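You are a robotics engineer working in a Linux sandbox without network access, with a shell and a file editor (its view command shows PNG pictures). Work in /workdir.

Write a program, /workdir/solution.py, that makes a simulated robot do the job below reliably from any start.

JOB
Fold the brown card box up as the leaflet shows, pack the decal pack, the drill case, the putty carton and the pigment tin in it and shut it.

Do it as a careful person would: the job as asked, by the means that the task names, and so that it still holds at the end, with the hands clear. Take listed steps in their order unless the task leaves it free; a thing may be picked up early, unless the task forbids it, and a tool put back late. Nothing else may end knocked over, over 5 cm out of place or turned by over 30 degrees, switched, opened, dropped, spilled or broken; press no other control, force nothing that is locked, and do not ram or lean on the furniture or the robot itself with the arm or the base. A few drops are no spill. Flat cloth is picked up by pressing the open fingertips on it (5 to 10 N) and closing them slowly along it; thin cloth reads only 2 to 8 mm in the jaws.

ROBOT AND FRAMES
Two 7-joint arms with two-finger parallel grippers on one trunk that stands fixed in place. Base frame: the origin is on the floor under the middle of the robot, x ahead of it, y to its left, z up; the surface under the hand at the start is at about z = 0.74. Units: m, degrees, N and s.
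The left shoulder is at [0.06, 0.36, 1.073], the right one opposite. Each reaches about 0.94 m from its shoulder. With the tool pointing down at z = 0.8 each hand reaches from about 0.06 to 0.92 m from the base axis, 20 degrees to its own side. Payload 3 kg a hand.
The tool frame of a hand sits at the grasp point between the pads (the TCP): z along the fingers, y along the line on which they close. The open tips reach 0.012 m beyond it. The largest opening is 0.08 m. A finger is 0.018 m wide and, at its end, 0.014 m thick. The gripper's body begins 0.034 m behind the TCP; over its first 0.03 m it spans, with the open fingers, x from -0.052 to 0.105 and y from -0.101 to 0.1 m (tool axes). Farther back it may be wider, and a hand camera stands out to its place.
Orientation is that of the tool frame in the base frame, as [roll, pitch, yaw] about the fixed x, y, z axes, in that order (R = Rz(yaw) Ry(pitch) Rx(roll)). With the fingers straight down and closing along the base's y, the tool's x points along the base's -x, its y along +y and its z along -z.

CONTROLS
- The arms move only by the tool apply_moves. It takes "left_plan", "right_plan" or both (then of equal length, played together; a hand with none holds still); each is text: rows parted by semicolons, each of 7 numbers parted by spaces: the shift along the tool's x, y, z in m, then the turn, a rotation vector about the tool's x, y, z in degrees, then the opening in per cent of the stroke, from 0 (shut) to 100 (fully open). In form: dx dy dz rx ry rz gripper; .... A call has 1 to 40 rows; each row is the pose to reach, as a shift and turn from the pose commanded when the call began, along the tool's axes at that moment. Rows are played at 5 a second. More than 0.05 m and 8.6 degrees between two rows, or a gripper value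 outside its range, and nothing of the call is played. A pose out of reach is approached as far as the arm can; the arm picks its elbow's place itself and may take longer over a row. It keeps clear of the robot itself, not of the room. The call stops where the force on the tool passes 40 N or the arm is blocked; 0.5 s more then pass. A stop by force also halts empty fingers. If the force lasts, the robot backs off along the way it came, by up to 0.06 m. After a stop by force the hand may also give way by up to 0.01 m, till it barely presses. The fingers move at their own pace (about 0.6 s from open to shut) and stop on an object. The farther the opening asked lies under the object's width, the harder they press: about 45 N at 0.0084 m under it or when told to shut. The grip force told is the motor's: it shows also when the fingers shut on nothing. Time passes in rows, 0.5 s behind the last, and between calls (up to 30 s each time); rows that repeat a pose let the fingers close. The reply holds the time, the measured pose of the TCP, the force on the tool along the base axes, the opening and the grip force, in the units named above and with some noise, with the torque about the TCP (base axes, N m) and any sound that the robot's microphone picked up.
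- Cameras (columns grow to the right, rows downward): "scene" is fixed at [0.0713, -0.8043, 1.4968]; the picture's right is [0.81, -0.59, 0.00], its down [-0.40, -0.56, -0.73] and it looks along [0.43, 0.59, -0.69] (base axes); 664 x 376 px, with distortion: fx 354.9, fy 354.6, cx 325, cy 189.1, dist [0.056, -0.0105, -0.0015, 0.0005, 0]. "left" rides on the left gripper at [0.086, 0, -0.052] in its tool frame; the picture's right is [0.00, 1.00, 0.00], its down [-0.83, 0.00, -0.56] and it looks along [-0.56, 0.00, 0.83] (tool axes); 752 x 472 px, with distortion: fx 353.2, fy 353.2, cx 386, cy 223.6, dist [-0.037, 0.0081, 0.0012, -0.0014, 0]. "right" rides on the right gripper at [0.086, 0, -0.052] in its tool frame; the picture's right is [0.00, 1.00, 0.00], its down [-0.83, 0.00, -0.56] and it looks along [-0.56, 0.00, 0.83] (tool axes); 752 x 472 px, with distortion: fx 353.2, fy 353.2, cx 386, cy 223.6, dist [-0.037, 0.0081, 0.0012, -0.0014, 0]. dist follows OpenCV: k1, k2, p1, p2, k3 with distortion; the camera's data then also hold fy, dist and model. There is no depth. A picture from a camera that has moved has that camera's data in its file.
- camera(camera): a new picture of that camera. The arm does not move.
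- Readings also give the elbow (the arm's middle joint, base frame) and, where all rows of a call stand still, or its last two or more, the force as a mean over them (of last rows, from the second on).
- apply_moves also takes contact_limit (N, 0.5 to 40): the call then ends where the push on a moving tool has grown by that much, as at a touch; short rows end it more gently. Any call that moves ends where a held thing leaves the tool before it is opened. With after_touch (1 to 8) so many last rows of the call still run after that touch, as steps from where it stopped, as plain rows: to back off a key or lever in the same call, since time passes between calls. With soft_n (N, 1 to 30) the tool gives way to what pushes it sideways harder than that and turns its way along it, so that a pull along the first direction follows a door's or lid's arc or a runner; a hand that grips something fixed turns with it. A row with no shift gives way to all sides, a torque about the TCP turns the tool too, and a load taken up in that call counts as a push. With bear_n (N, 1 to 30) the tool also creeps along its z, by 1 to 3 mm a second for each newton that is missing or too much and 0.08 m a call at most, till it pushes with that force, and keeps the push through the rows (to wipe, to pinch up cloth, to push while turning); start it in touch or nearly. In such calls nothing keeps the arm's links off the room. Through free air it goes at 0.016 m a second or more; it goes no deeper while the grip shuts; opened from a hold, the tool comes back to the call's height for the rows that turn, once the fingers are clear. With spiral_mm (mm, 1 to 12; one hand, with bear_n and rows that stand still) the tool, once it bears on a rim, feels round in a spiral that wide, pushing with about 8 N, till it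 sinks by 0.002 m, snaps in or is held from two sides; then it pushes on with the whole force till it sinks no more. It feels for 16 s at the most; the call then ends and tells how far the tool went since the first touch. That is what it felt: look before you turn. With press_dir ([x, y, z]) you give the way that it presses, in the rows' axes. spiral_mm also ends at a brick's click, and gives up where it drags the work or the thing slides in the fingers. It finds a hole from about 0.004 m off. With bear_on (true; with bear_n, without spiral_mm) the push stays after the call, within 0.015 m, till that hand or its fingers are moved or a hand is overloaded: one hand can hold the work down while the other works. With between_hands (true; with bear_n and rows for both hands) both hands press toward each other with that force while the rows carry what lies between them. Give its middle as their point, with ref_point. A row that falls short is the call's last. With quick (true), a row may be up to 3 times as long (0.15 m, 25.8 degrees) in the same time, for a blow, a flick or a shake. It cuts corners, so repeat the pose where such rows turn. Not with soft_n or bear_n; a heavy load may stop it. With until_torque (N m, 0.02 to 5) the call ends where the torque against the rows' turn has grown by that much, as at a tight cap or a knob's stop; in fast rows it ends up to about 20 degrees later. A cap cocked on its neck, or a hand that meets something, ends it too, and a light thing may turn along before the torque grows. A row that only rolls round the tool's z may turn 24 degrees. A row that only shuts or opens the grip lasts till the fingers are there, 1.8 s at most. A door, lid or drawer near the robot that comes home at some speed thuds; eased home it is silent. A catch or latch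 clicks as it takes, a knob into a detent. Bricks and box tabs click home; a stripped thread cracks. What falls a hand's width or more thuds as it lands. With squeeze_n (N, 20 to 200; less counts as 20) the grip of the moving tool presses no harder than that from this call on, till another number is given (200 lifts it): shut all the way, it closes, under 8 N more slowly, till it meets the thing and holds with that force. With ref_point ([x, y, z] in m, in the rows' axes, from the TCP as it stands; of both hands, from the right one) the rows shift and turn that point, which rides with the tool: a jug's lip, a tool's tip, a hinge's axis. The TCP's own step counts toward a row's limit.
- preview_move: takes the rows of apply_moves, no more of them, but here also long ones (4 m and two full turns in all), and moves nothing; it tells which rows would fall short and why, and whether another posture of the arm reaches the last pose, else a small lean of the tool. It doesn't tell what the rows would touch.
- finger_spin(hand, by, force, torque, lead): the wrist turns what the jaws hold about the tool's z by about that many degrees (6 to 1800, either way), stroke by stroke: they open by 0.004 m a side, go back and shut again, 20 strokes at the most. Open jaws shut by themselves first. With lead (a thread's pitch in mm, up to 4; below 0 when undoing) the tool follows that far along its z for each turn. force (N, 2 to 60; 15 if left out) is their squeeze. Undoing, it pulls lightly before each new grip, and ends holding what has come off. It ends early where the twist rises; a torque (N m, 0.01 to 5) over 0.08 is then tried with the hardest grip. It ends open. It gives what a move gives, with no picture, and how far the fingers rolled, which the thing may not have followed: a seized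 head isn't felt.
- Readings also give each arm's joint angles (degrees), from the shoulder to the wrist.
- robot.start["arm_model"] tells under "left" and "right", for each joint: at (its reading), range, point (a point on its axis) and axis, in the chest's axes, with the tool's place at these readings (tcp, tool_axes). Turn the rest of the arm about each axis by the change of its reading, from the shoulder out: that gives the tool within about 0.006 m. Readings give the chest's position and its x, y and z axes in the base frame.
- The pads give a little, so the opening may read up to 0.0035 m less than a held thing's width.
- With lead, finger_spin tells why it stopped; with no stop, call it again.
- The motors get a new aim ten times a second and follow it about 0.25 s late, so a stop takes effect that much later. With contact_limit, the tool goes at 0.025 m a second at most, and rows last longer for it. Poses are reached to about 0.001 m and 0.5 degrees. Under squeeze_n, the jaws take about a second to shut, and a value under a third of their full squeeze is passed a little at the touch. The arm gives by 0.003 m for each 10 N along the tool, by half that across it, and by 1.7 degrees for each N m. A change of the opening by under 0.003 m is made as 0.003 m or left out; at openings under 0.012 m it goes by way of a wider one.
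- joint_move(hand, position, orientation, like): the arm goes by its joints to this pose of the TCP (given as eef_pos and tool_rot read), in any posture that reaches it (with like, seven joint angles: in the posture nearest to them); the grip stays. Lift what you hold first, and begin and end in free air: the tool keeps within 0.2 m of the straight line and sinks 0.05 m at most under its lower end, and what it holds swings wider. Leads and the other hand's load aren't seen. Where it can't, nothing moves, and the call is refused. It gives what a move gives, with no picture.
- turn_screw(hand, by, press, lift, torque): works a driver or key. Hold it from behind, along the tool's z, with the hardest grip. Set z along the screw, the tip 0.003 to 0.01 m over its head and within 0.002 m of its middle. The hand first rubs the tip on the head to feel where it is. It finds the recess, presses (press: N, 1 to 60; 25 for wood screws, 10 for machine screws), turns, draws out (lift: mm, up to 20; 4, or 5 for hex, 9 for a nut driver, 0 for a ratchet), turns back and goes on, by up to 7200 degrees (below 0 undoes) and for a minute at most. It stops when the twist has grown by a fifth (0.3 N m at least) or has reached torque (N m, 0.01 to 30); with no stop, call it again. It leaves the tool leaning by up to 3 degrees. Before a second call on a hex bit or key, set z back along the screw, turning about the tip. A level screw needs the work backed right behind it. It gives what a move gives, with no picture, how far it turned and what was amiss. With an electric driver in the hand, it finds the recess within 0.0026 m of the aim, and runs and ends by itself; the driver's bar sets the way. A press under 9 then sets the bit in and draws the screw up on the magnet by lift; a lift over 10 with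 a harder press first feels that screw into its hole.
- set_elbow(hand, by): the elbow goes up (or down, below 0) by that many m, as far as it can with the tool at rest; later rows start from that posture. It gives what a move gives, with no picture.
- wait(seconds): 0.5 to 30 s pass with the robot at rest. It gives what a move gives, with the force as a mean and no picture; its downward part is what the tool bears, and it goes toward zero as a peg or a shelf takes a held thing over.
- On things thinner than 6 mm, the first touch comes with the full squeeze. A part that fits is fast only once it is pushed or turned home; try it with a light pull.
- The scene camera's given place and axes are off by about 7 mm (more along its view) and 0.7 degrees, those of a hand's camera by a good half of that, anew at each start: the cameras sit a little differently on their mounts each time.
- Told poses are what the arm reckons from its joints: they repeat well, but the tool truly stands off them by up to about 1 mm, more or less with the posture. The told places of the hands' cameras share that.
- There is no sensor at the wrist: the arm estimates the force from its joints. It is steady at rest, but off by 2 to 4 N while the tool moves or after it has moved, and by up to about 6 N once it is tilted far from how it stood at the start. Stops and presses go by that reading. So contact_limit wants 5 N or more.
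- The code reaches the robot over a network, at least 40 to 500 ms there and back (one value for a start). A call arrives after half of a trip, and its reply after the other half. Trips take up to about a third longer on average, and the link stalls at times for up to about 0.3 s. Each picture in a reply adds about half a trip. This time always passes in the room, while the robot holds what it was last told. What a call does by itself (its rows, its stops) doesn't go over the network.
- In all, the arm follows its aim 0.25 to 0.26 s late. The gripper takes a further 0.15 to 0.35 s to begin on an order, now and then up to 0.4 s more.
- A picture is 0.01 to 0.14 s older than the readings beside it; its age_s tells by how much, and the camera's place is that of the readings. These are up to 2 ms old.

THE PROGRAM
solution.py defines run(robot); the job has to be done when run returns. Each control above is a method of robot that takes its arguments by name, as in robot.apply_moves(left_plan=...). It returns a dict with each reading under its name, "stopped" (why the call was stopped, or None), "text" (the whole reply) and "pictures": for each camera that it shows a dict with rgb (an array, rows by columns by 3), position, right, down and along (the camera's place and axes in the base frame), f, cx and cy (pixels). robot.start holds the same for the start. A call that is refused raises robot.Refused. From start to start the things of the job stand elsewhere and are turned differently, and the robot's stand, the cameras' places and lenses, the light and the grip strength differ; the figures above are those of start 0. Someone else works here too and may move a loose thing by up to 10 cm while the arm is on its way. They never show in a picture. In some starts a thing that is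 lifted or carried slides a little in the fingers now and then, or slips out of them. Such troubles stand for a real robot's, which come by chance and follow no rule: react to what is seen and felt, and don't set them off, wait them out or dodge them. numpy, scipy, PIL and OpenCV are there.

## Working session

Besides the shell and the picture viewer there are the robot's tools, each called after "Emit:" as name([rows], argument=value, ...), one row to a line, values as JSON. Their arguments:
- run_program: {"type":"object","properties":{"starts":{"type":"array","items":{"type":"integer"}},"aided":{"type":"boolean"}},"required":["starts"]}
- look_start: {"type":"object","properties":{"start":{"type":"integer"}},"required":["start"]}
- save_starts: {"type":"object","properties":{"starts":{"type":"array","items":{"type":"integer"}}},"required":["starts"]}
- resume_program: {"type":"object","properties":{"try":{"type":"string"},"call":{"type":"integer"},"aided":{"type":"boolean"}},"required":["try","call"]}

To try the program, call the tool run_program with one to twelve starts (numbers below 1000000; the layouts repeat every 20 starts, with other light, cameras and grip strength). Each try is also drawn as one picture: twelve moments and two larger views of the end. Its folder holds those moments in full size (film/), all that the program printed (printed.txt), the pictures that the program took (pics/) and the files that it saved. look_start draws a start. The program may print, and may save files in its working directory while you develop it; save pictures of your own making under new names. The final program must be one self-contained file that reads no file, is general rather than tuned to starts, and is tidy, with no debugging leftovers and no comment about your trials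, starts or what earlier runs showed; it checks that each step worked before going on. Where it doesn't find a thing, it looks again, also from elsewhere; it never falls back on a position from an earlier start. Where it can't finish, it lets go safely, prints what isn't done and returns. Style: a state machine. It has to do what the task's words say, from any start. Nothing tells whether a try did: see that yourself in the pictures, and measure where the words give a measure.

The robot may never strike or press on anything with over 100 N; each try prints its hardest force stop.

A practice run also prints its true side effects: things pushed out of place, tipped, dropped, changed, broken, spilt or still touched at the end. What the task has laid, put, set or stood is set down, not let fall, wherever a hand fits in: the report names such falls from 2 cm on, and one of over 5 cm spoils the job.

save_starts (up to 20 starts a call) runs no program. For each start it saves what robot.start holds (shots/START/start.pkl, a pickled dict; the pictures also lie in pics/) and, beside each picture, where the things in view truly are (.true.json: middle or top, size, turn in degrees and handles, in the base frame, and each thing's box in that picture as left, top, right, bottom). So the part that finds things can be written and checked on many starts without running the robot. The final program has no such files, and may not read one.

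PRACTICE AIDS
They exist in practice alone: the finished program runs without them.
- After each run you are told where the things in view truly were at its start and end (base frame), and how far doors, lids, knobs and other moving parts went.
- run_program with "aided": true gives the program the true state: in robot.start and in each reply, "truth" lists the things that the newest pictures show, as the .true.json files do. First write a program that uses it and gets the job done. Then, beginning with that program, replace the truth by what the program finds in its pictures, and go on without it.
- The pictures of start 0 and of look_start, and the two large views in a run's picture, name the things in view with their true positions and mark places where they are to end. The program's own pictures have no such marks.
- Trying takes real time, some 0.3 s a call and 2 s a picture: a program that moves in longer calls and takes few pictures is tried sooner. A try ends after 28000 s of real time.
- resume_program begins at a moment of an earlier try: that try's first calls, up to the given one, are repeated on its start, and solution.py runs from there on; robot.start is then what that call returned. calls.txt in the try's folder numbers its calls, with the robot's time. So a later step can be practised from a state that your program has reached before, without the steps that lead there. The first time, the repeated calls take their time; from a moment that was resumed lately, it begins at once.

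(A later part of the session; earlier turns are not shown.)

```bash
cd /workdir && ls && wc -l src/*.py e27.py && cat mk.sh lg.sh && cat src/f_job.py e27.py src/dev.py
```

```text
cloud.pkl
e1.py
e10.py
e11.py
e12.py
e13.py
e14.py
e15.py
e16.py
e17.py
e2.py
e20.py
e21.py
e22.py
e23.py
e24.py
e25.py
e26.py
e27.py
e3.py
e4.py
e5.py
e6.py
e7.py
e8.py
e9.py
ev.py
g1.py
g2.py
kin.py
layouts.pkl
lg.sh
lib.py
map.py
mk.sh
mock.py
off.py
old_c_fold.py
pair.py
pics
runs
sheet.py
shots
solution.py
src
src_066
src_070
src_072
start0
t1.py
t10.py
t11.py
t12.py
t13.py
t14.py
t15.py
t2.py
t20.py
t21.py
t22.py
t23.py
t24.py
t25.py
t26.py
t27.py
t28.py
t29.py
t3.py
t30.py
t31.py
t32.py
t4.py
t5.py
t6.py
t7.py
t8.py
t9.py
v
vis.py
  199 src/a_motion.py
  173 src/b_view.py
  383 src/c_fold.py
   99 src/d_plan.py
   71 src/dev.py
  182 src/e_card.py
  141 src/e_item.py
   96 src/e_look.py
  336 src/f_job.py
   56 e27.py
 1736 total
#!/bin/sh
cat src/[a-f]_*.py src/dev.py $1 > solution.py
#!/bin/sh
# lg.sh RUN START [tail]
grep -v ^fit runs/$1_start$2/log.txt | sed 's/ (the readings are from.*//; s/the force on the tool passed its limit at//' | cut -c1-200 | tail -${3:-200}


LID_STEPS = ("wing", "flap", "back wall")
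# The least angles at which panels count as folded.
LEAST = {"side crease": 8, "side wall": 77, "back ear": 72, "front ear": 72, "wing": 72, "flap": 30, "back wall": 25}
# Where the left and the right hand look down on the table from.
SURVEYS = [((555, 170), (555, -230)), ((480, 60), (480, -400)), ((640, 260), (640, -140))]


class Job:
    """The state machine: each state is a method that gives the name of the next state."""

    def __init__(self, robot):
        self.robot = robot
        self.arms = Arms(robot)
        self.hands, self.eyes = Folder(self.arms), Eyes(robot, self.arms)
        self.todo = STEPS + [(name, 0) for name in ITEMS] + [("lid", 0), ("lid press", 0)]
        self.done, self.tries, self.tried = [], Counter(), False
        self.table, self.views = None, []
        self.opener, self.holder, self.clicks = "right", None, 0
        self.load, self.slots = None, {}

    def run(self):
        state, troubles = "survey", 0
        while state != "end":
            try:
                state = getattr(self, state)()
            except (Trouble, self.robot.Refused) as trouble:
                print("%s: %s" % (state, trouble))
                troubles += 1
                state = "end" if state == "leave" else "back_off" if troubles < 25 else "leave"
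        if self.todo:
            print("Not done: " + ", ".join(dict.fromkeys(name for name, _ in self.todo)))
        else:
            print("The box is folded, packed and shut.")

    @property
    def box(self):
        return self.hands.box

    @property
    def worker(self):
        """The hand that does the step at hand."""
        if len(self.done) < 2:
            return self.opener
        return "right" if self.todo[0][0] in ("side crease", "side wall", "back ear") + LID_STEPS else "left"

    def move(self, hand, ways, **options):
        self.arms.move(**{hand: ways}, **options)

    # Looking

    def look(self, *hands):
        for hand in hands:
            if self.arms.tip(hand)[2] > TABLE + 155:
                self.arms.untwist(hand)
        self.arms.settle(*hands)
        self.views = self.eyes.look(*hands, carrying=bool(self.load))
        return self.views

    def locate(self, views, widely=False):
        """Finds the box in these pictures and reads the panels that the last try may have moved."""
        find = self.eyes.search if widely else self.eyes.locate
        box = find(views, self.box, outcome(self.todo[0]) if self.tried else {})
        self.hands.box = box or self.box
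        return bool(box)

    def sight(self):
        return self.eyes.sight(self.views, self.box, self.table)

    def watching(self, hand):
        """The way from which a hand looks at the step at hand."""
        name, side = self.todo[0]
        if ("back wall", 0) in self.done or name == "back wall" and self.tried:
            return self.hands.watch(hand, 60) if hand == "left" else self.hands.astride(34, 0, 240)
        if name in LID_STEPS:
            return self.hands.watch(hand, 250, height=160) if hand == "right" else self.hands.watch(hand, 70)
        if name == "side crease" and hand == self.worker:
            return self.hands.watch(hand, 120, 70 * side)
        return self.hands.watch(hand, 70, 40 * side) if hand == self.worker else self.hands.watch(hand, 190, height=170, lean=8)

    def watch(self, hand):
        """Has one hand look at the box; tells whether it lies about where it did."""
        self.move(hand, [self.watching(hand)], roughly=True)
        return self.locate(self.look(hand))

    def stand_back(self):
        """Takes both hands off the box and up to where they see it."""
        self.arms.move(**{hand: self.hands.let_go(hand) + [self.watching(hand)] for hand in HANDS}, roughly=True)
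        self.holder = None

    def overview(self, spots):
        """Has the left hand, or both, look down from high over these spots."""
        ways = {hand: [self.arms.shifted(hand, (0, 0, max(0, TABLE + 350 - self.arms.aim[hand][0][2]))),
                       BASE.way((*spot, 460), (-1, 0), (34, 0), gap=80, rest=1)] for hand, spot in zip(HANDS, spots)}
        self.arms.move(**ways, roughly=True)
        return self.look(*ways)

    def seek(self, name):
        """Finds a thing to pack and looks at it from close by."""
        lookouts = [spots[:1] for spots in SURVEYS] + [[(self.box.x, self.box.y + 60)], 90, 180, 250]
        for _ in range(12):
            thing = self.eyes.things.get(name)
            if thing:
                over = Frame(thing.frame.x, thing.frame.y, 135) if thing.solid.round else handy(thing.frame)
                self.move("left", [over.way((0, 0, 140), (1, 0), gap=60, rest=1)], roughly=True)
            elif not lookouts:
                break
            elif isinstance(lookout := lookouts.pop(0), list):
                self.overview(lookout)
            elif self.eyes.store:
                over = Frame(self.eyes.store.x, self.eyes.store.y, lookout)
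                self.move("left", [over.way((40, 0, 200), (1, 0), gap=80, rest=1)], roughly=True)
            self.look("left")
            if name not in self.sight():
                self.eyes.things.pop(name, None)
            elif thing and self.eyes.things[name].frame.near(thing.frame, 25):
                return self.eyes.things[name]
        raise Trouble("the %s is not to be seen" % name)

    def made(self, step):
        """Whether the last pictures show a step done."""
        (name, side), angles = step, self.eyes.angles
        front, lid = angles["front wall", 0], angles["back wall", 0] + angles["lid", 0]
        if name in ITEMS:
            if name not in self.slots or name not in self.sight():
                return False
            thing = self.eyes.things[name]
            return thing.frame.near(self.box.beside(*self.slots[name]), 12) and body_room(*thing, [], self.box) > -4
        if name == "front wall":
            return front > 33 and front + angles["wall top", 0] + angles["inner wall", 0] > 78
        if name == "inner wall":
            return front > 83 and angles["inner wall", 0] > 60 and (self.clicks >= 2 or self.tries[step] > 1)
        if name.startswith("lid"):
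            return lid > (155 if name == "lid" else 176)
        return angles[("side wall", side) if name == "side crease" else step] > LEAST[name]

    # The states

    def survey(self):
        """Finds the flat blank and maps the table."""
        seen = [self.eyes.view(self.robot.start["pictures"][hand], hand)
                for hand in HANDS if hand in self.robot.start["pictures"] and not self.views]
        for spots in SURVEYS:
            seen += self.overview(spots)
            self.hands.box, score = max((find_blank([view]) for view in self.views), key=lambda found: found[1])
            if score > 0.6 and self.locate(self.views):
                self.table = Table(seen, self.box)
                self.sight()
                self.choose_opener()
                return "find_box"
        raise Trouble("the flat box is not to be seen")

    def choose_opener(self):
        self.opener, side = first_wall(self.table, self.box)
        self.todo[:4] = [(name, side * each) for name, each in STEPS[:4]]

    def find_box(self):
        """Looks at the box with both hands clear of it, and from farther up where it is not as expected."""
        self.stand_back()
        if self.locate(self.look(*HANDS)):
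            return "check"
        self.tries["search"] += 1
        if not (self.locate(self.views, widely=True) or any(self.locate(self.overview(spots), widely=True) for spots in SURVEYS)):
            raise Trouble("the box is not to be seen")
        if not self.done and not self.tried:
            self.choose_opener()
        return "find_box" if self.tries["search"] < 10 else "leave"

    def check(self):
        """Sees whether the step that was tried has worked, and goes on to the next one or tries again."""
        step = self.todo[0]
        if self.tried and self.made(step):
            self.done.append(self.todo.pop(0))
            if not step[0].startswith("side"):
                self.eyes.angles |= {key: angle for key, (angle, low, high) in outcome(step).items() if high - low > 20}
        elif self.tried and len(self.views) < 2 and step[0] not in ITEMS:
            return "find_box"
        elif self.tried and step[0] in ("inner wall", "lid press") and not self.made(self.done[-1]):
            self.todo.insert(0, self.done.pop())
        self.tried = False
        if not self.todo:
            return "leave"
        self.tries[self.todo[0]] += 1
        name = self.todo[0][0]
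        if self.tries[self.todo[0]] > 7:
            return "leave"
        return "pick" if name in ITEMS else "shut" if name.startswith("lid") else "grip" if name in LID_STEPS else "place"

    def place(self):
        """Slides the card to where the hands have room for the step."""
        walls = [side for name, side in self.done if name == "side wall"]
        place = walls and self.tries["slide", self.todo[0]] < 3 and work_place(self.table, self.box, self.todo)
        if not place:
            return "hold"
        self.tries["slide", self.todo[0]] += 1
        hand, side, path = slide_plan(self.table, self.box, place, walls)
        other = OTHER[hand]
        self.stand_back()
        away = -OUTWARD[other]
        aside = max(away * frame.to_base((side * 92, 0, 0))[1] for frame in path + [self.box]) + 290
        self.move(other, [BASE.way((480, away * aside, 230), (0, away), gap=80)], roughly=True)
        self.hands.slide(hand, side, path)
        self.tries[self.todo[0]] -= 1
        return "find_box"

    def hold(self):
        """Has the idle hand hold the card down, and looks where it then lies."""
        (name, side), worker, holder = self.todo[0], self.worker, OTHER[self.worker]
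        if self.holder == worker:
            self.stand_back()
            if not self.locate(self.look(*HANDS)):
                return "find_box"
        if self.holder != holder:
            self.hands.hold(holder, *((side * (22 if self.done else -30), 59, 23, 28) if name == "side crease" else (0, 150, 15, 26)
                                      if name in ("side wall", "back ear") else (0, 205, 15, 21)))
            self.holder = holder
            if not self.watch(worker):
                return "find_box"
        return "fold"

    def grip(self):
        """Takes the tray by its front wall and brings it to where the lid can be worked."""
        place = work_place(self.table, self.box, self.todo)
        if self.holder != "left" or place:
            if self.holder != "left":
                self.hands.grip_tray()
                self.holder = "left"
            self.move("right", self.hands.let_go("right") + [self.watching("right")], roughly=True)
            if place:
                self.hands.shift_tray(place, self.watching)
            if not self.locate(self.look("right")):
                raise Trouble("the lid is not where the grip should have it")
        return "fold"

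    def fold(self):
        """Folds one panel, then looks at it."""
        (name, side), worker, hands = self.todo[0], self.worker, self.hands
        self.tried = True
        if name == "side crease":
            hands.side_crease(worker, side)
        elif name == "side wall":
            hands.side_wall(worker, side, self.eyes.angles["side wall", side])
        elif name.endswith("ear"):
            hands.ear(worker, side)
        elif name == "front wall":
            hands.front_wall()
        elif name == "inner wall":
            self.clicks += hands.inner_wall()
        elif name == "wing":
            hands.wing(side)
        elif name == "flap":
            hands.flap()
        else:
            hands.back_wall()
            hands.free_tray()
        return "check" if name not in ("side crease", "side wall", "back wall") and self.watch(worker) else "find_box"

    def pick(self):
        """Grips a thing and lifts it. One that lies too close to another is first moved aside."""
        name = self.todo[0][0]
        thing = self.seek(name)
        solid, others = thing.solid, [other for other in self.eyes.things.values() if other is not thing]
        room, grip, along, slack = best_grip(thing, others, self.box)
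        height = solid.support + solid.height - 8
        if in_box(self.box, thing.frame) and (room < -1 or self.made(self.todo[0])):
            self.done.append(self.todo.pop(0))
            return "find_box"
        spot = room < 0.5 and solid.length < 70 and free_spot(thing, others, self.box, self.table)
        if spot:
            grip = handy(thing.frame.beside(0, 0, 90))
            self.load = Load(Frame(spot.x, spot.y, grip.yaw), height, 0)
            self.hands.take(grip, height, solid.length, 10)
            self.eyes.things[name] = Thing(spot, solid)
            self.unload()
            return "check"
        self.load = Load(grip, height, along)
        self.hands.take(grip, height, solid.width, slack)
        return "put"

    def put(self):
        """Carries the thing over the box, makes sure that this is still there, and sets the thing down in it."""
        name, before = self.todo[0][0], self.box
        others = [thing for each, thing in self.eyes.things.items() if each != name and in_box(self.box, thing.frame)]
        slot = free_slot(name, self.load.along, others, self.box)
        grip = slot.beside(self.load.along, 0)
        self.move("left", [grip.way((0, 0, 130), (1, 0), step=35, rest=1)], carrying=True)
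        if not self.locate(self.look("left")) or not self.box.near(before, 7):
            raise Trouble("the box has been moved")
        self.hands.box = before
        self.slots[name], self.tried = before.from_base(slot.origin)[:2], True
        self.hands.set_down(grip, FLOOR + ITEMS[name].size[2] - 8)
        self.eyes.things[name], self.load = Thing(slot, Solid(name, FLOOR)), None
        return "check" if self.watch("left") else "find_box"

    def shut(self):
        """Brings the lid over and tucks its flap in, or presses it home."""
        self.tried = True
        if self.todo[0][0] == "lid":
            self.hands.shut()
        else:
            self.hands.press_lid()
        return "find_box"

    def unload(self):
        """Sets what the left hand holds down where it came from or was meant to go."""
        load, self.load = self.load, None
        if load and self.arms.gap("left") > 10 and self.arms.reading["left_finger_force"] > 8:
            self.arms.settle("left")
            self.move("left", [self.arms.shifted("left", (0, 0, TABLE + 120 - self.arms.tip("left")[2]), step=15)], carrying=True)
            self.hands.set_down(load.grip, load.height)

    def clear_hands(self):
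        """Opens the fingers a little and draws each hand back and up, the one that holds the box last."""
        crowded = "other arm" in self.arms.heard
        self.unload()
        for hand in sorted(HANDS, key=lambda each: each == self.holder) * 2:
            self.arms.settle(hand)
            point, axes = self.arms.aim[hand]
            if point[2] < TABLE + 120:
                toward = (self.arms.tip(OTHER[hand]) - point) * (1, 1, 0)
                back = np.array([0, 0, 1]) if axes[:, 2] @ toward < 0 else -axes[:, 2]
                slack = 30 if self.todo and self.todo[0][0] == "front wall" else 12
                self.move(hand, [Way(point, axes, min(80, self.arms.gap(hand) + slack), rest=2), Way(point + 20 * back, axes, step=7),
                                 Way(point + 80 * back, axes, step=20)], roughly=True, squeeze_n=200)
        self.holder = None
        if crowded:
            self.arms.move(**{hand: [self.arms.shifted(hand, (0, -100 * OUTWARD[hand], 0), step=25)] for hand in HANDS}, roughly=True)

    def back_off(self):
        self.clear_hands()
        return "find_box" if self.table else "survey"

    def leave(self):
        self.clear_hands()
        return "end"


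LR = {1: 'right ', -1: 'left ', 0: ''}
STOP = ''


def hinge_name(k):
    return {'side wall': LR[k[1]] + 'side', 'wing': LR[k[1]] + 'lid wing', 'flap': 'lid flap'}.get(k[0], LR[k[1]] + k[0])


class Dev(Job):
    """The job with a log; the truth is only logged."""

    def __init__(s, robot):
        s.spy = Spy(robot); Job.__init__(s, s.spy)
        for name in ('survey', 'find_box', 'place', 'hold', 'grip', 'fold', 'pick', 'put', 'shut', 'back_off', 'leave'):
            def wrapped(name=name):
                s.spy.tag = '%s %s' % (name, s.todo[:1]); s.spy.done = list(s.done)
                if s.todo and s.todo[0][0] == STOP: return 'end'
                if name in ('fold', 'pick', 'shut', 'back_off', 'leave'): s.spy.say('==', s.spy.tag, s.box and np.int32([s.box.x, s.box.y, s.box.yaw]))
                try: return getattr(Job, name)(s)
                except Trouble as e: s.spy.say('!!', e); s.box and s.hands.note('trouble'); raise
            setattr(s, name, wrapped)

    def look(s, *hands):
        s.spy.box, s.spy.tried, s.spy.fixes = s.box and (s.box.x, s.box.y, s.box.yaw), s.tried, dict(s.eyes.fixes)
        before = [list(s.arms.reading[h + '_joint angles']) for h in hands]; views = Job.look(s, *hands)
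        for h, q in zip(hands, before):
            if abs(q[2] - s.arms.reading[h + '_joint angles'][2]) > 3: s.spy.say('untwist', h, np.int32(q), np.int32(s.arms.reading[h + '_joint angles']))
        return views

    def locate(s, views, widely=False):
        ok = Job.locate(s, views, widely); s.hands.note(s.spy.tag.split()[0] + ' seen' * ok + ' !!LOST' * (not ok))
        bad = ['%s %.0f/%.0f' % (SHORT[hinge_name(k)], s.eyes.angles[k], s.spy.T[hinge_name(k)]['now']) for k in (outcome(s.todo[0]) if s.tried else ())
               if hinge_name(k) in s.spy.seen and abs(s.eyes.angles[k] - s.spy.T[hinge_name(k)]['now']) > 4]
        if bad: s.spy.say('  misread', *bad)
        return ok

    def made(s, step):
        ok = Job.made(s, step)
        if not ok: s.spy.say('!! not made', step, s.clicks, {SHORT[hinge_name(k)]: round(s.eyes.angles[k]) for k in outcome(step)})
        return ok

    def sight(s):
        seen = Job.sight(s); o = ''
        for n in seen:
            if n in s.spy.T:
                t, e = s.spy.T[n], s.eyes.things[n]
                o += ' %s%s%.0f z%d/%.0f' % (n[:3], e.frame.from_base(1000 * np.array(t['centre']))[:2].round(), 0 if e.solid.round else wrap(t['yaw'] - e.frame.yaw, 180), e.solid.support, 1000 * t['foot_top_z'][0] - 740)
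        s.spy.say('  sight', o.replace('.', '') or seen); return seen


def run(robot):
    d = Dev(robot)
    try: d.run()
    finally: d.spy.save()


import pickle
np.set_printoptions(precision=1, suppress=True, linewidth=200)
SHORT = {'right side': 'S+', 'left side': 'S-', 'right back ear': 'eb+', 'left back ear': 'eb-', 'right front ear': 'ef+',
         'left front ear': 'ef-', 'front wall': 'F', 'wall top': 'T', 'inner wall': 'I', 'back wall': 'B', 'lid': 'L',
         'right lid wing': 'w+', 'left lid wing': 'w-', 'lid flap': 'fl'}


class Spy:
    """Wraps the robot: logs replies, keeps the truth and the pictures."""

    def __init__(s, robot):
        s.robot, s.start, s.Refused, s.T, s.seen, s.pics, s.n = robot, robot.start, robot.Refused, {}, [], [], 0
        s.state, s.log, s.tag = {}, [], ''
        s.note(robot.start)
        for h in HANDS:
            if h in robot.start.get('pictures', {}): s.keep(robot.start, h)

    def note(s, r):
        s.seen = []
        for t in r.get('truth') or []:
            n = t['name'].replace('brown card box ', ''); s.T[n] = t; s.seen.append(n)
        if 'left_eef_pos' in r: s.state = {k: v for k, v in r.items() if k not in ('pictures', 'text', 'truth')}

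    def keep(s, r, cam):
        p = dict(r['pictures'][cam]); p.update(cam=cam, state=s.state, truth=r.get('truth'), tag='%d %s' % (s.n, s.tag), **{k: s.__dict__.get(k) for k in ('done', 'box', 'tried', 'fixes')}); p['all'] = dict(s.T)
        s.pics.append(p)

    def say(s, *a): s.log.append(' '.join(map(str, a)))

    def __getattr__(s, name):
        def call(**a):
            r = getattr(s.robot, name)(**a); s.n += 1; s.note(r)
            if name == 'camera': s.keep(r, a['camera'])
            else:
                extra = [l[:130] for l in r['text'].split('\n') if l and not l.startswith(('time_s', 'left_', 'right_', 'chest', 'left joints', 'right joints'))
                         and 'changed by as much' not in l and 'stops so far' not in l]
                if extra: s.say('   >>', s.n, extra)
            return r
        return call

    def save(s):
        pickle.dump(s.pics, open('views.pkl', 'wb')); open('log.txt', 'w').write('\n'.join(s.log) + '\n')

    def frame(s):
        t = s.T['brown card box']; f = Frame(1000 * t['centre'][0], 1000 * t['centre'][1], t['yaw'])
        P = np.array([f.from_base(1000 * np.array(s.T[n]['centre'])) for n in ('brown card box', 'lid', 'lid flap', 'back wall', 'front wall', 'wall top', 'inner wall') if n in s.seen] or [(0, 0, 0)])
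        if np.ptp(P[:, 1]) < 90: return f
        k, c = np.polyfit(P[:, 1], P[:, 0], 1)
        return Frame(*f.to_base((c, 0, 0))[:2], f.yaw - np.clip(np.degrees(k), -.5, .5))

    def show(s, tag, arms, box, hands=HANDS):
        o = '#%d %.0fs %s' % (s.n, arms.reading['time_s'], tag)
        last = s.__dict__.setdefault('last', {})
        for h in hands:
            now = np.r_[arms.tip(h), arms.gap(h), arms.force(h) / 2]
            if h not in last or np.abs(now - last[h]).max() > 1.6:
                last[h] = now
                o += ' %s%s g%.0f F%s' % (h[0], box.from_base(arms.tip(h)).round(0).astype(int), arms.gap(h), (box.axes.T @ arms.force(h)).round(0).astype(int))
        for n in SHORT:
            if n in s.seen and abs(s.T[n]['now'] - last.get(n, 0)) > 1.9:
                last[n] = s.T[n]['now']; o += ' %s=%.0f' % (SHORT[n], last[n])
        if 'brown card box' in s.seen:
            b = s.T['brown card box']; t = s.frame(); now = np.r_[box.from_base(t.origin)[:2], wrap(t.yaw - box.yaw)]
            if np.abs(now - last.get('box', 99)).max() > 1.1 or b['tilt'] > 2:
                last['box'] = now; o += ' | box %s %s' % (now, b['tilt'] or '')
        if 'box leaflet' in s.T:
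            now = 1000 * np.array(s.T['box leaflet']['centre'][:2])
            if np.abs(now - last.setdefault('leaf', now)).max() > 2: o += ' !!LEAFLET %s' % (now - last['leaf']); last['leaf'] = now
        s.say(o.replace('   ', ' ').replace('  ', ' ').replace('[ ', '['))
```

```bash
cd /workdir && cat src/a_motion.py src/b_view.py
```

```text
import re
from collections import Counter, namedtuple
from itertools import product

import cv2
import numpy as np
from scipy.ndimage import distance_transform_edt, gaussian_filter1d, map_coordinates
from scipy.spatial.transform import Rotation

HANDS = ("left", "right")
OTHER = {"left": "right", "right": "left"}
SHOULDERS = {"left": np.array([60, 360]), "right": np.array([60, -360])}
TABLE = 740.0                   # all lengths are in mm, all angles in degrees


class Trouble(Exception):
    """A step did not work."""


def unit(v):
    v = np.asarray(v, float)
    return v / np.linalg.norm(v)


def cos(a):
    return np.cos(np.radians(a))


def sin(a):
    return np.sin(np.radians(a))


def turn(vector):
    """The rotation matrix of a rotation vector."""
    return Rotation.from_rotvec(np.asarray(vector, float), degrees=True).as_matrix()


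def turn_of(matrix):
    return Rotation.from_matrix(matrix).as_rotvec(degrees=True)


def wrap(angle, period=360.0):
    return (angle + period / 2) % period - period / 2


class Way:
    """A pose of the TCP to pass, with the opening, the length of the rows to it and a pause."""

    def __init__(self, point, axes, gap=None, step=45.0, rest=0):
        self.point, self.axes, self.gap, self.step, self.rest = point, axes, gap, step, rest


class Frame:
    """A place and a heading on the table top."""

    def __init__(self, x, y, yaw):
        self.x, self.y, self.yaw = x, y, yaw
        self.origin = np.array([x, y, TABLE])
        self.axes = turn((0, 0, yaw))

    def to_base(self, points):
        return self.origin + np.asarray(points, float) @ self.axes.T

    def from_base(self, points):
        return (np.asarray(points, float) - self.origin) @ self.axes

    def beside(self, x, y, yaw=0):
        """The frame that has this place and heading within this one."""
        return Frame(*self.to_base((x, y, 0))[:2], self.yaw + yaw)

    def near(self, other, distance):
        return np.linalg.norm(self.origin - other.origin) < distance

    def way(self, point, camera, lean=(0, 0), off=(0, 0), **how):
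        """The way that brings a spot of the fingertips' plane to a point of this frame.

        camera: the side that the hand's camera is on; lean: how far the hand leans toward x and y;
        off: the spot, from the middle between the tips.
        """
        x = unit((camera[0], camera[1], 0))
        z = np.array([0, 0, -1.0])
        tilt = turn((-lean[1], lean[0], 0))
        tcp = np.asarray(point, float) + tilt @ (-off[0], -off[1], 12)
        return Way(self.to_base(tcp), self.axes @ tilt @ np.stack([x, np.cross(z, x), z], 1), **how)


class Arms:
    """Turns ways into rows and keeps track of the poses commanded."""

    def __init__(self, robot):
        self.robot = robot
        self.reading = robot.start
        self.aim = {hand: self.pose(hand) for hand in HANDS}
        self.asked = {hand: min(80.0, self.gap(hand)) for hand in HANDS}
        self.heard = ""

    def pose(self, hand):
        angles = self.reading[hand + "_tool_rot"]
        return (1000 * np.array(self.reading[hand + "_eef_pos"]),
                Rotation.from_euler("xyz", angles, degrees=True).as_matrix())

    def tip(self, hand):
        point, axes = self.pose(hand)
        return point + 12 * axes[:, 2]

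    def gap(self, hand):
        return 1000 * self.reading[hand + "_finger_gap"]

    def force(self, hand):
        return np.array(self.reading[hand + "_ft_force"])

    def rows(self, hand, ways):
        point, axes = self.aim[hand]
        gap, rows = self.asked[hand], []
        for way in ways:
            gap = gap if way.gap is None else way.gap
            swing = turn_of(axes.T @ way.axes)
            n = max(1, int(np.ceil(max(np.linalg.norm(way.point - point) / way.step,
                                       np.linalg.norm(swing) / 8.3) - 1e-6)))
            rows += [(point + (way.point - point) * k / n, axes @ turn(swing * k / n), gap)
                     for k in range(1, n + 1)]
            rows += rows[-1:] * way.rest
            point, axes = way.point, way.axes
        return rows

    def plan(self, hand, rows):
        point, axes = self.aim[hand]
        return ";".join("%.5f %.5f %.5f %.3f %.3f %.3f %.1f"
                        % (*(axes.T @ (p - point) / 1000), *turn_of(axes.T @ r), gap / 0.8)
                        for p, r, gap in rows)

    def move(self, left=(), right=(), carrying=False, roughly=False, **options):
        """Plays the ways of one hand or of both; raises Trouble where they are cut short.

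        Card that slides out from between the fingers also ends a call; the rest is then played.
        roughly: a hand in free air that comes as near as its arm can is near enough.
        """
        rows = {hand: self.rows(hand, ways) for hand, ways in zip(HANDS, (left, right)) if ways}
        self.heard = ""
        while any(rows.values()):
            count = min(40, max(map(len, rows.values())))
            part = {hand: (rows[hand] + (rows[hand][-1:] or [self.at(hand)]) * count)[:count] for hand in rows}
            self.reading = self.robot.apply_moves(
                **{hand + "_plan": self.plan(hand, part[hand]) for hand in part}, **options)
            self.heard += self.reading["text"]
            stop = self.reading["stopped"] or ("out of reach" in self.reading["text"] and "out of reach")
            if stop:
                row = re.search(r"row (\d+).*left the tool", stop)
                done = min(count, int(row.group(1))) if row else count
                rest = {hand: self.at(hand) for hand in HANDS} | {hand: part[hand][done - 1] for hand in part}
                self.asked = {hand: rest[hand][2] for hand in HANDS}
                self.settle(*(HANDS if self.reading["stopped"] else part))
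                if roughly and not self.reading["stopped"]:
                    return
                if carrying or not row:
                    raise Trouble("a move ended early (%s)" % stop.split(";")[0])
                rows = {hand: self.rows(hand, [Way(*rest[hand], step=4)]) + rows.get(hand, [])[done:] for hand in HANDS}
                continue
            for hand in part:
                self.aim[hand], self.asked[hand] = part[hand][-1][:2], part[hand][-1][2]
                rows[hand] = rows[hand][count:]

    def at(self, hand):
        return (*self.aim[hand], self.asked[hand])

    def settle(self, *hands):
        """Takes the measured poses of free hands as the commanded ones."""
        for hand in hands:
            self.aim[hand] = self.pose(hand)

    def shifted(self, hand, by, **how):
        point, axes = self.aim[hand]
        return Way(point + np.asarray(by, float), axes, **how)

    def giving(self, hand, point):
        """How far the aim has to lie past a point for each newton of a push straight down on it."""
        back = SHOULDERS[hand] - point[:2]
        return np.r_[0.4 * unit(back), -1] * (0.27 + np.linalg.norm(back) / 2800)

    def untwist(self, hand):
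        """Unwinds a shoulder or takes back an elbow that has wandered inward, the hand being high and in free air."""
        (point, axes), outward = self.pose(hand), 1 if hand == "left" else -1
        ahead = unit((point - 210 * axes[:, 2])[:2] - SHOULDERS[hand])
        elbow = 1000 * np.array(self.reading[hand + "_elbow"][:2]) - SHOULDERS[hand]
        angles = self.reading[hand + "_joint angles"]
        if outward * (ahead[1] * elbow[0] - ahead[0] * elbow[1]) < 45 and abs(angles[2]) < 32:
            return
        heading = np.degrees(np.arctan2(-outward * ahead[1], ahead[0]))
        roll = wrap(heading - np.degrees(np.arctan2(outward * axes[1, 0], -axes[0, 0])) + 45) - 45
        try:
            self.reading = self.robot.joint_move(
                hand=hand, position=list(self.reading[hand + "_eef_pos"]), orientation=list(self.reading[hand + "_tool_rot"]),
                like=[float(angle) for angle in (heading, 15, 0, angles[3], 0, 40, roll)])
        except self.robot.Refused:
            return
        self.settle(hand)

    def wait(self, seconds):
        self.reading = self.robot.wait(seconds=seconds)

MOUNT_ERROR = np.array([3, 3, 5, 0.35, 0.35, 0.35])
# The corners of what a gripper hides, in its own axes: a finger's tip and knuckle, and the body.
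FINGER = [list(product((-10, 10), (-2, 16), (13, -10))), [*product((-11, 11), (3, 26), (-10,)), *product((-12, 12), (3, 32), (-34,))]]
BODY = [list(product((-22, 22), (-98, 98), (-34, -110))), list(product((-50, 105), (-35, 35), (-45, -230)))]


class View:
    """A picture with the camera that took it. fix is the mount's error: a shift and a turn in the camera's axes."""

    def __init__(self, picture, hand, grippers, fixes, carrying=False):
        self.picture, self.hand, self.fixes = picture, hand, fixes
        self.rgb = picture["rgb"].astype(np.float32)
        self.shade, self.logs = np.log(self.rgb.mean(2) + 6), np.log(self.rgb + 6)
        red, green, blue = cv2.split(np.log(cv2.GaussianBlur(self.rgb, (0, 0), 1.2) + 4))
        self.redness, self.warmth = red - green, green - blue     # wood and card are warm, grey and white are not
        self.told = 1000 * np.array(picture["position"]), np.stack([picture[k] for k in ("right", "down", "along")], 1)
        self.open = np.ones(self.shade.shape, np.uint8)
        for each, ((point, axes), gap) in grippers.items():
            parts = [[(x, side * (gap / 2 + y), z) for x, y, z in part] for side in (-1, 1) for part in FINGER]
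            parts += BODY if each != hand else [list(product((-45, 45), (-gap / 2, gap / 2), (2, 22)))] * carrying
            for part in parts:
                outline = self.pixels(point + np.array(part) @ axes.T, np.zeros(6))
                outline = np.int32(outline[np.isfinite(outline[:, 0])])
                if len(outline):
                    cv2.fillConvexPoly(self.open, cv2.convexHull(outline), 0)
        self.open = cv2.erode(self.open, np.ones((25, 25), np.uint8), borderValue=1)

    @property
    def eye(self):
        return self.told[0] + self.told[1] @ self.fixes[self.hand][:3]

    def pixels(self, points, fix=None):
        fix = self.fixes[self.hand] if fix is None else fix
        p = ((points - self.told[0]) @ self.told[1] - fix[:3]) @ turn(fix[3:])
        depth = np.where(p[..., 2] > 1, p[..., 2], np.nan)
        a, b = p[..., 0] / depth, p[..., 1] / depth
        k1, k2, p1, p2, k3 = self.picture.get("dist", np.zeros(5))
        r = np.where(a * a + b * b < 3, a * a + b * b, np.nan)
        scale = 1 + r * (k1 + r * (k2 + r * k3))
        return np.stack([self.picture["cx"] + self.picture["f"] * (a * scale + 2 * p1 * a * b + p2 * (r + 2 * a * a)),
                         self.picture["cy"] + self.picture.get("fy", self.picture["f"])
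                         * (b * scale + 2 * p2 * a * b + p1 * (r + 2 * b * b))], -1)

    def read(self, image, pixels):
        """The image's values at these pixels, and which of them the picture shows."""
        if not pixels.size:
            return np.zeros(pixels.shape[:-1] + image.shape[2:]), np.zeros(pixels.shape[:-1], bool)
        flat = np.nan_to_num(pixels, nan=-9).astype(np.float32).reshape(-1, pixels.shape[-2], 2)
        values = cv2.remap(image, flat, None, cv2.INTER_LINEAR, borderMode=cv2.BORDER_REPLICATE)
        shown = cv2.remap(self.open, flat, None, cv2.INTER_NEAREST) > 0
        return values.reshape(pixels.shape[:-1] + image.shape[2:]), shown.reshape(pixels.shape[:-1])

    def plan(self, image, grid, height):
        """The image laid on a level plane, at the (x, y) of a grid."""
        return self.read(image, self.pixels(np.dstack([grid, np.full(grid.shape[:2], TABLE + height)])))


def grid_of(xs, ys):
    return np.dstack(np.meshgrid(xs, ys, indexing="ij")).astype(float)


# The creases that show on the flat blank: the axis that each runs along, its place on the other one, its two ends.
CREASES = [(0, -71.5, -28, 28), (0, 71.5, -84, 84), (0, 125, -80, 80), (0, 257, -78, 78), (0, -124.8, -80, 80)] + [
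    crease for side in (-1, 1) for crease in ((1, side * 91.5, -62, 62), (1, side * 87, 142, 246),
                                              (0, -68.3, side * 119 - 19, side * 119 + 19),
                                              (0, 68.3, side * 119 - 19, side * 119 + 19))]


def find_blank(views, around=(520, -170), reach=(440, 520), cell=2.5):
    """Searches the table for the blank's pattern of creases. Gives its frame and how well the pattern showed."""
    grid = grid_of(*(c + np.arange(-r, r + 1, cell) for c, r in zip(around, reach)))
    bends, weight = np.zeros((3,) + grid.shape[:2], np.float32), np.zeros(grid.shape[:2], np.float32)
    for view in views:
        shade, shown = view.plan(view.shade, grid, 3)
        shown = cv2.erode(np.uint8(shown & (view.plan(view.warmth, grid, 3)[0] > 0.17)), np.ones((5, 5), np.uint8))
        shade = cv2.GaussianBlur(shade, (0, 0), 3.0 / cell)
        for bend, (rows, columns) in zip(bends, ((2, 0), (1, 1), (0, 2))):
            bend += shown * cv2.Sobel(shade, cv2.CV_32F, columns, rows) / 4
        weight += shown
    bends /= np.maximum(weight, 1)
    best = (0, None)
    for yaw in np.arange(0, 180, 1.5):
        c, s = cos(yaw), sin(yaw)
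        across = (s * s * bends[0] - 2 * s * c * bends[1] + c * c * bends[2],
                  c * c * bends[0] + 2 * s * c * bends[1] + s * s * bends[2])
        pieces = [np.clip(sum(moved(bend, np.array(way) * k) for k in range(-3, 4)) / 7 / 0.008, -1, 1)
                  for bend, way in zip(across, ((c, s), (-s, c)))]
        for flip in (1, -1):
            score = np.zeros_like(weight)
            for axis, place, first, last in CREASES:
                for along in np.arange(first + 9, last - 8, 18):
                    x, y = (along, place) if axis == 0 else (place, along)
                    add_moved(score, pieces[axis], flip * np.array([c * x - s * y, s * x + c * y]) / cell)
            spot = np.unravel_index(score.argmax(), score.shape)
            if score[spot] > best[0]:
                best = score[spot], Frame(*grid[spot], yaw + (0 if flip > 0 else 180))
    return best[1], best[0] / sum(len(np.arange(first + 9, last - 8, 18)) for _, _, first, last in CREASES)


def moved(image, by):
    return cv2.warpAffine(image, np.float32([[1, 0, -by[1]], [0, 1, -by[0]]]), image.shape[::-1])


def add_moved(total, image, by):
    (i, j), (n, m) = np.int32(np.round(by)), image.shape
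    total[max(0, -i):n - max(0, i), max(0, -j):m - max(0, j)] += image[max(0, i):n - max(0, -i), max(0, j):m - max(0, -j)]


def fit(groups, mounts=()):
    """The frames that best suit the marks; a group is a frame and [(view, marks)] taken while the box lay still.

    The errors of the cameras' mounts that are named are fitted along.
    """
    fixes, count = groups[0][1][0][0].fixes, 3 * len(groups)

    def misses(values):
        trial = fixes | dict(zip(mounts, values[count:].reshape(-1, 6)))
        return [np.concatenate([((view.pixels(Frame(*pose).to_base(places), trial[view.hand]) - pixels) * normals).sum(1)
                                for view, (places, pixels, normals) in found])
                for pose, (_, found) in zip(values[:count].reshape(-1, 3), groups)]

    values = np.concatenate([(box.x, box.y, box.yaw) for box, _ in groups] + [fixes[hand] for hand in mounts])
    trust = np.r_[np.zeros(count), np.tile(MOUNT_ERROR, len(mounts)) ** -2.0]
    for tolerance in (8, 4, 2, 1, 1, 1):
        miss = np.nan_to_num(np.concatenate(misses(values)))
        slopes = np.nan_to_num(np.stack([(np.concatenate(misses(values + step)) - miss) / 0.01
                                         for step in 0.01 * np.eye(len(values))], 1))
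        weighted = slopes.T / (1 + (miss / tolerance) ** 2)
        values = values - np.linalg.solve(weighted @ slopes + np.diag(trust + 1e-3), weighted @ miss + trust * values)
    fixes.update(zip(mounts, values[count:].reshape(-1, 6)))
    return [Frame(*pose) for pose in values[:count].reshape(-1, 3)]


class Table:
    """What is known of the table top: its near edge and how far each spot is from anything that stands on it."""

    CORNER, CELL = np.array([120.0, -900.0]), 5.0

    def __init__(self, views, box):
        grid = grid_of(np.arange(self.CORNER[0], 1100, self.CELL), np.arange(self.CORNER[1], 600, self.CELL))
        card = box.to_base([(x, y, 3) for x in range(-80, 81, 20) for y in range(-160, 241, 20)])[None]
        bare, known = np.zeros(grid.shape[:2], bool), np.zeros(grid.shape[:2], bool)
        for view in views:
            colours = np.dstack([view.warmth, view.shade])
            samples, shown = view.read(colours, view.pixels(card))
            if shown.sum() > 20:
                plan, seen = view.plan(colours, grid, 0)
                warmer, lighter = np.moveaxis(plan - np.median(samples[shown], 0), -1, 0)
                wood = seen & (warmer > -0.12 - np.clip(0.13 * lighter, -0.06, 0.05))
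                bare |= cv2.morphologyEx(np.uint8(wood), cv2.MORPH_OPEN, np.ones((5, 5))) > 0
                known |= seen
        columns = np.flatnonzero(np.abs(grid[0, :, 1] - box.y) < 450)
        rise = gaussian_filter1d(np.where(known, bare - 0.5, 0)[:, columns], 2, axis=0, order=1)
        _, self.slope, self.edge = max(
            (map_coordinates(rise, [(edge + slope * grid[0, columns, 1] - self.CORNER[0]) / self.CELL,
                                    range(len(columns))], order=1).sum(), slope, edge)
            for slope in np.arange(-0.1, 0.101, 0.01) for edge in np.arange(150, box.x, 2.5))
        taken = known & ~bare & (self.inside(grid) > 25)
        taken = cv2.morphologyEx(np.uint8(taken), cv2.MORPH_OPEN, np.ones((3, 3)))
        for outline in cv2.findContours(taken, cv2.RETR_EXTERNAL, cv2.CHAIN_APPROX_SIMPLE)[0]:
            hull = cv2.convexHull(outline)
            cv2.fillPoly(taken, [hull if cv2.contourArea(hull) < 1.4 * cv2.contourArea(outline) else outline], 1)
        taken = cv2.morphologyEx(taken, cv2.MORPH_CLOSE, cv2.getStructuringElement(cv2.MORPH_ELLIPSE, (21, 21)))
        self.room = self.CELL * (distance_transform_edt(1 - taken) - distance_transform_edt(taken))

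    def inside(self, points):
        """How far points lie behind the near edge."""
        return points[..., 0] - self.edge - self.slope * points[..., 1]

    def clearance(self, points):
        cells = np.moveaxis((points[..., :2] - self.CORNER) / self.CELL, -1, 0)
        return map_coordinates(self.room, cells, order=1, mode="nearest")
```

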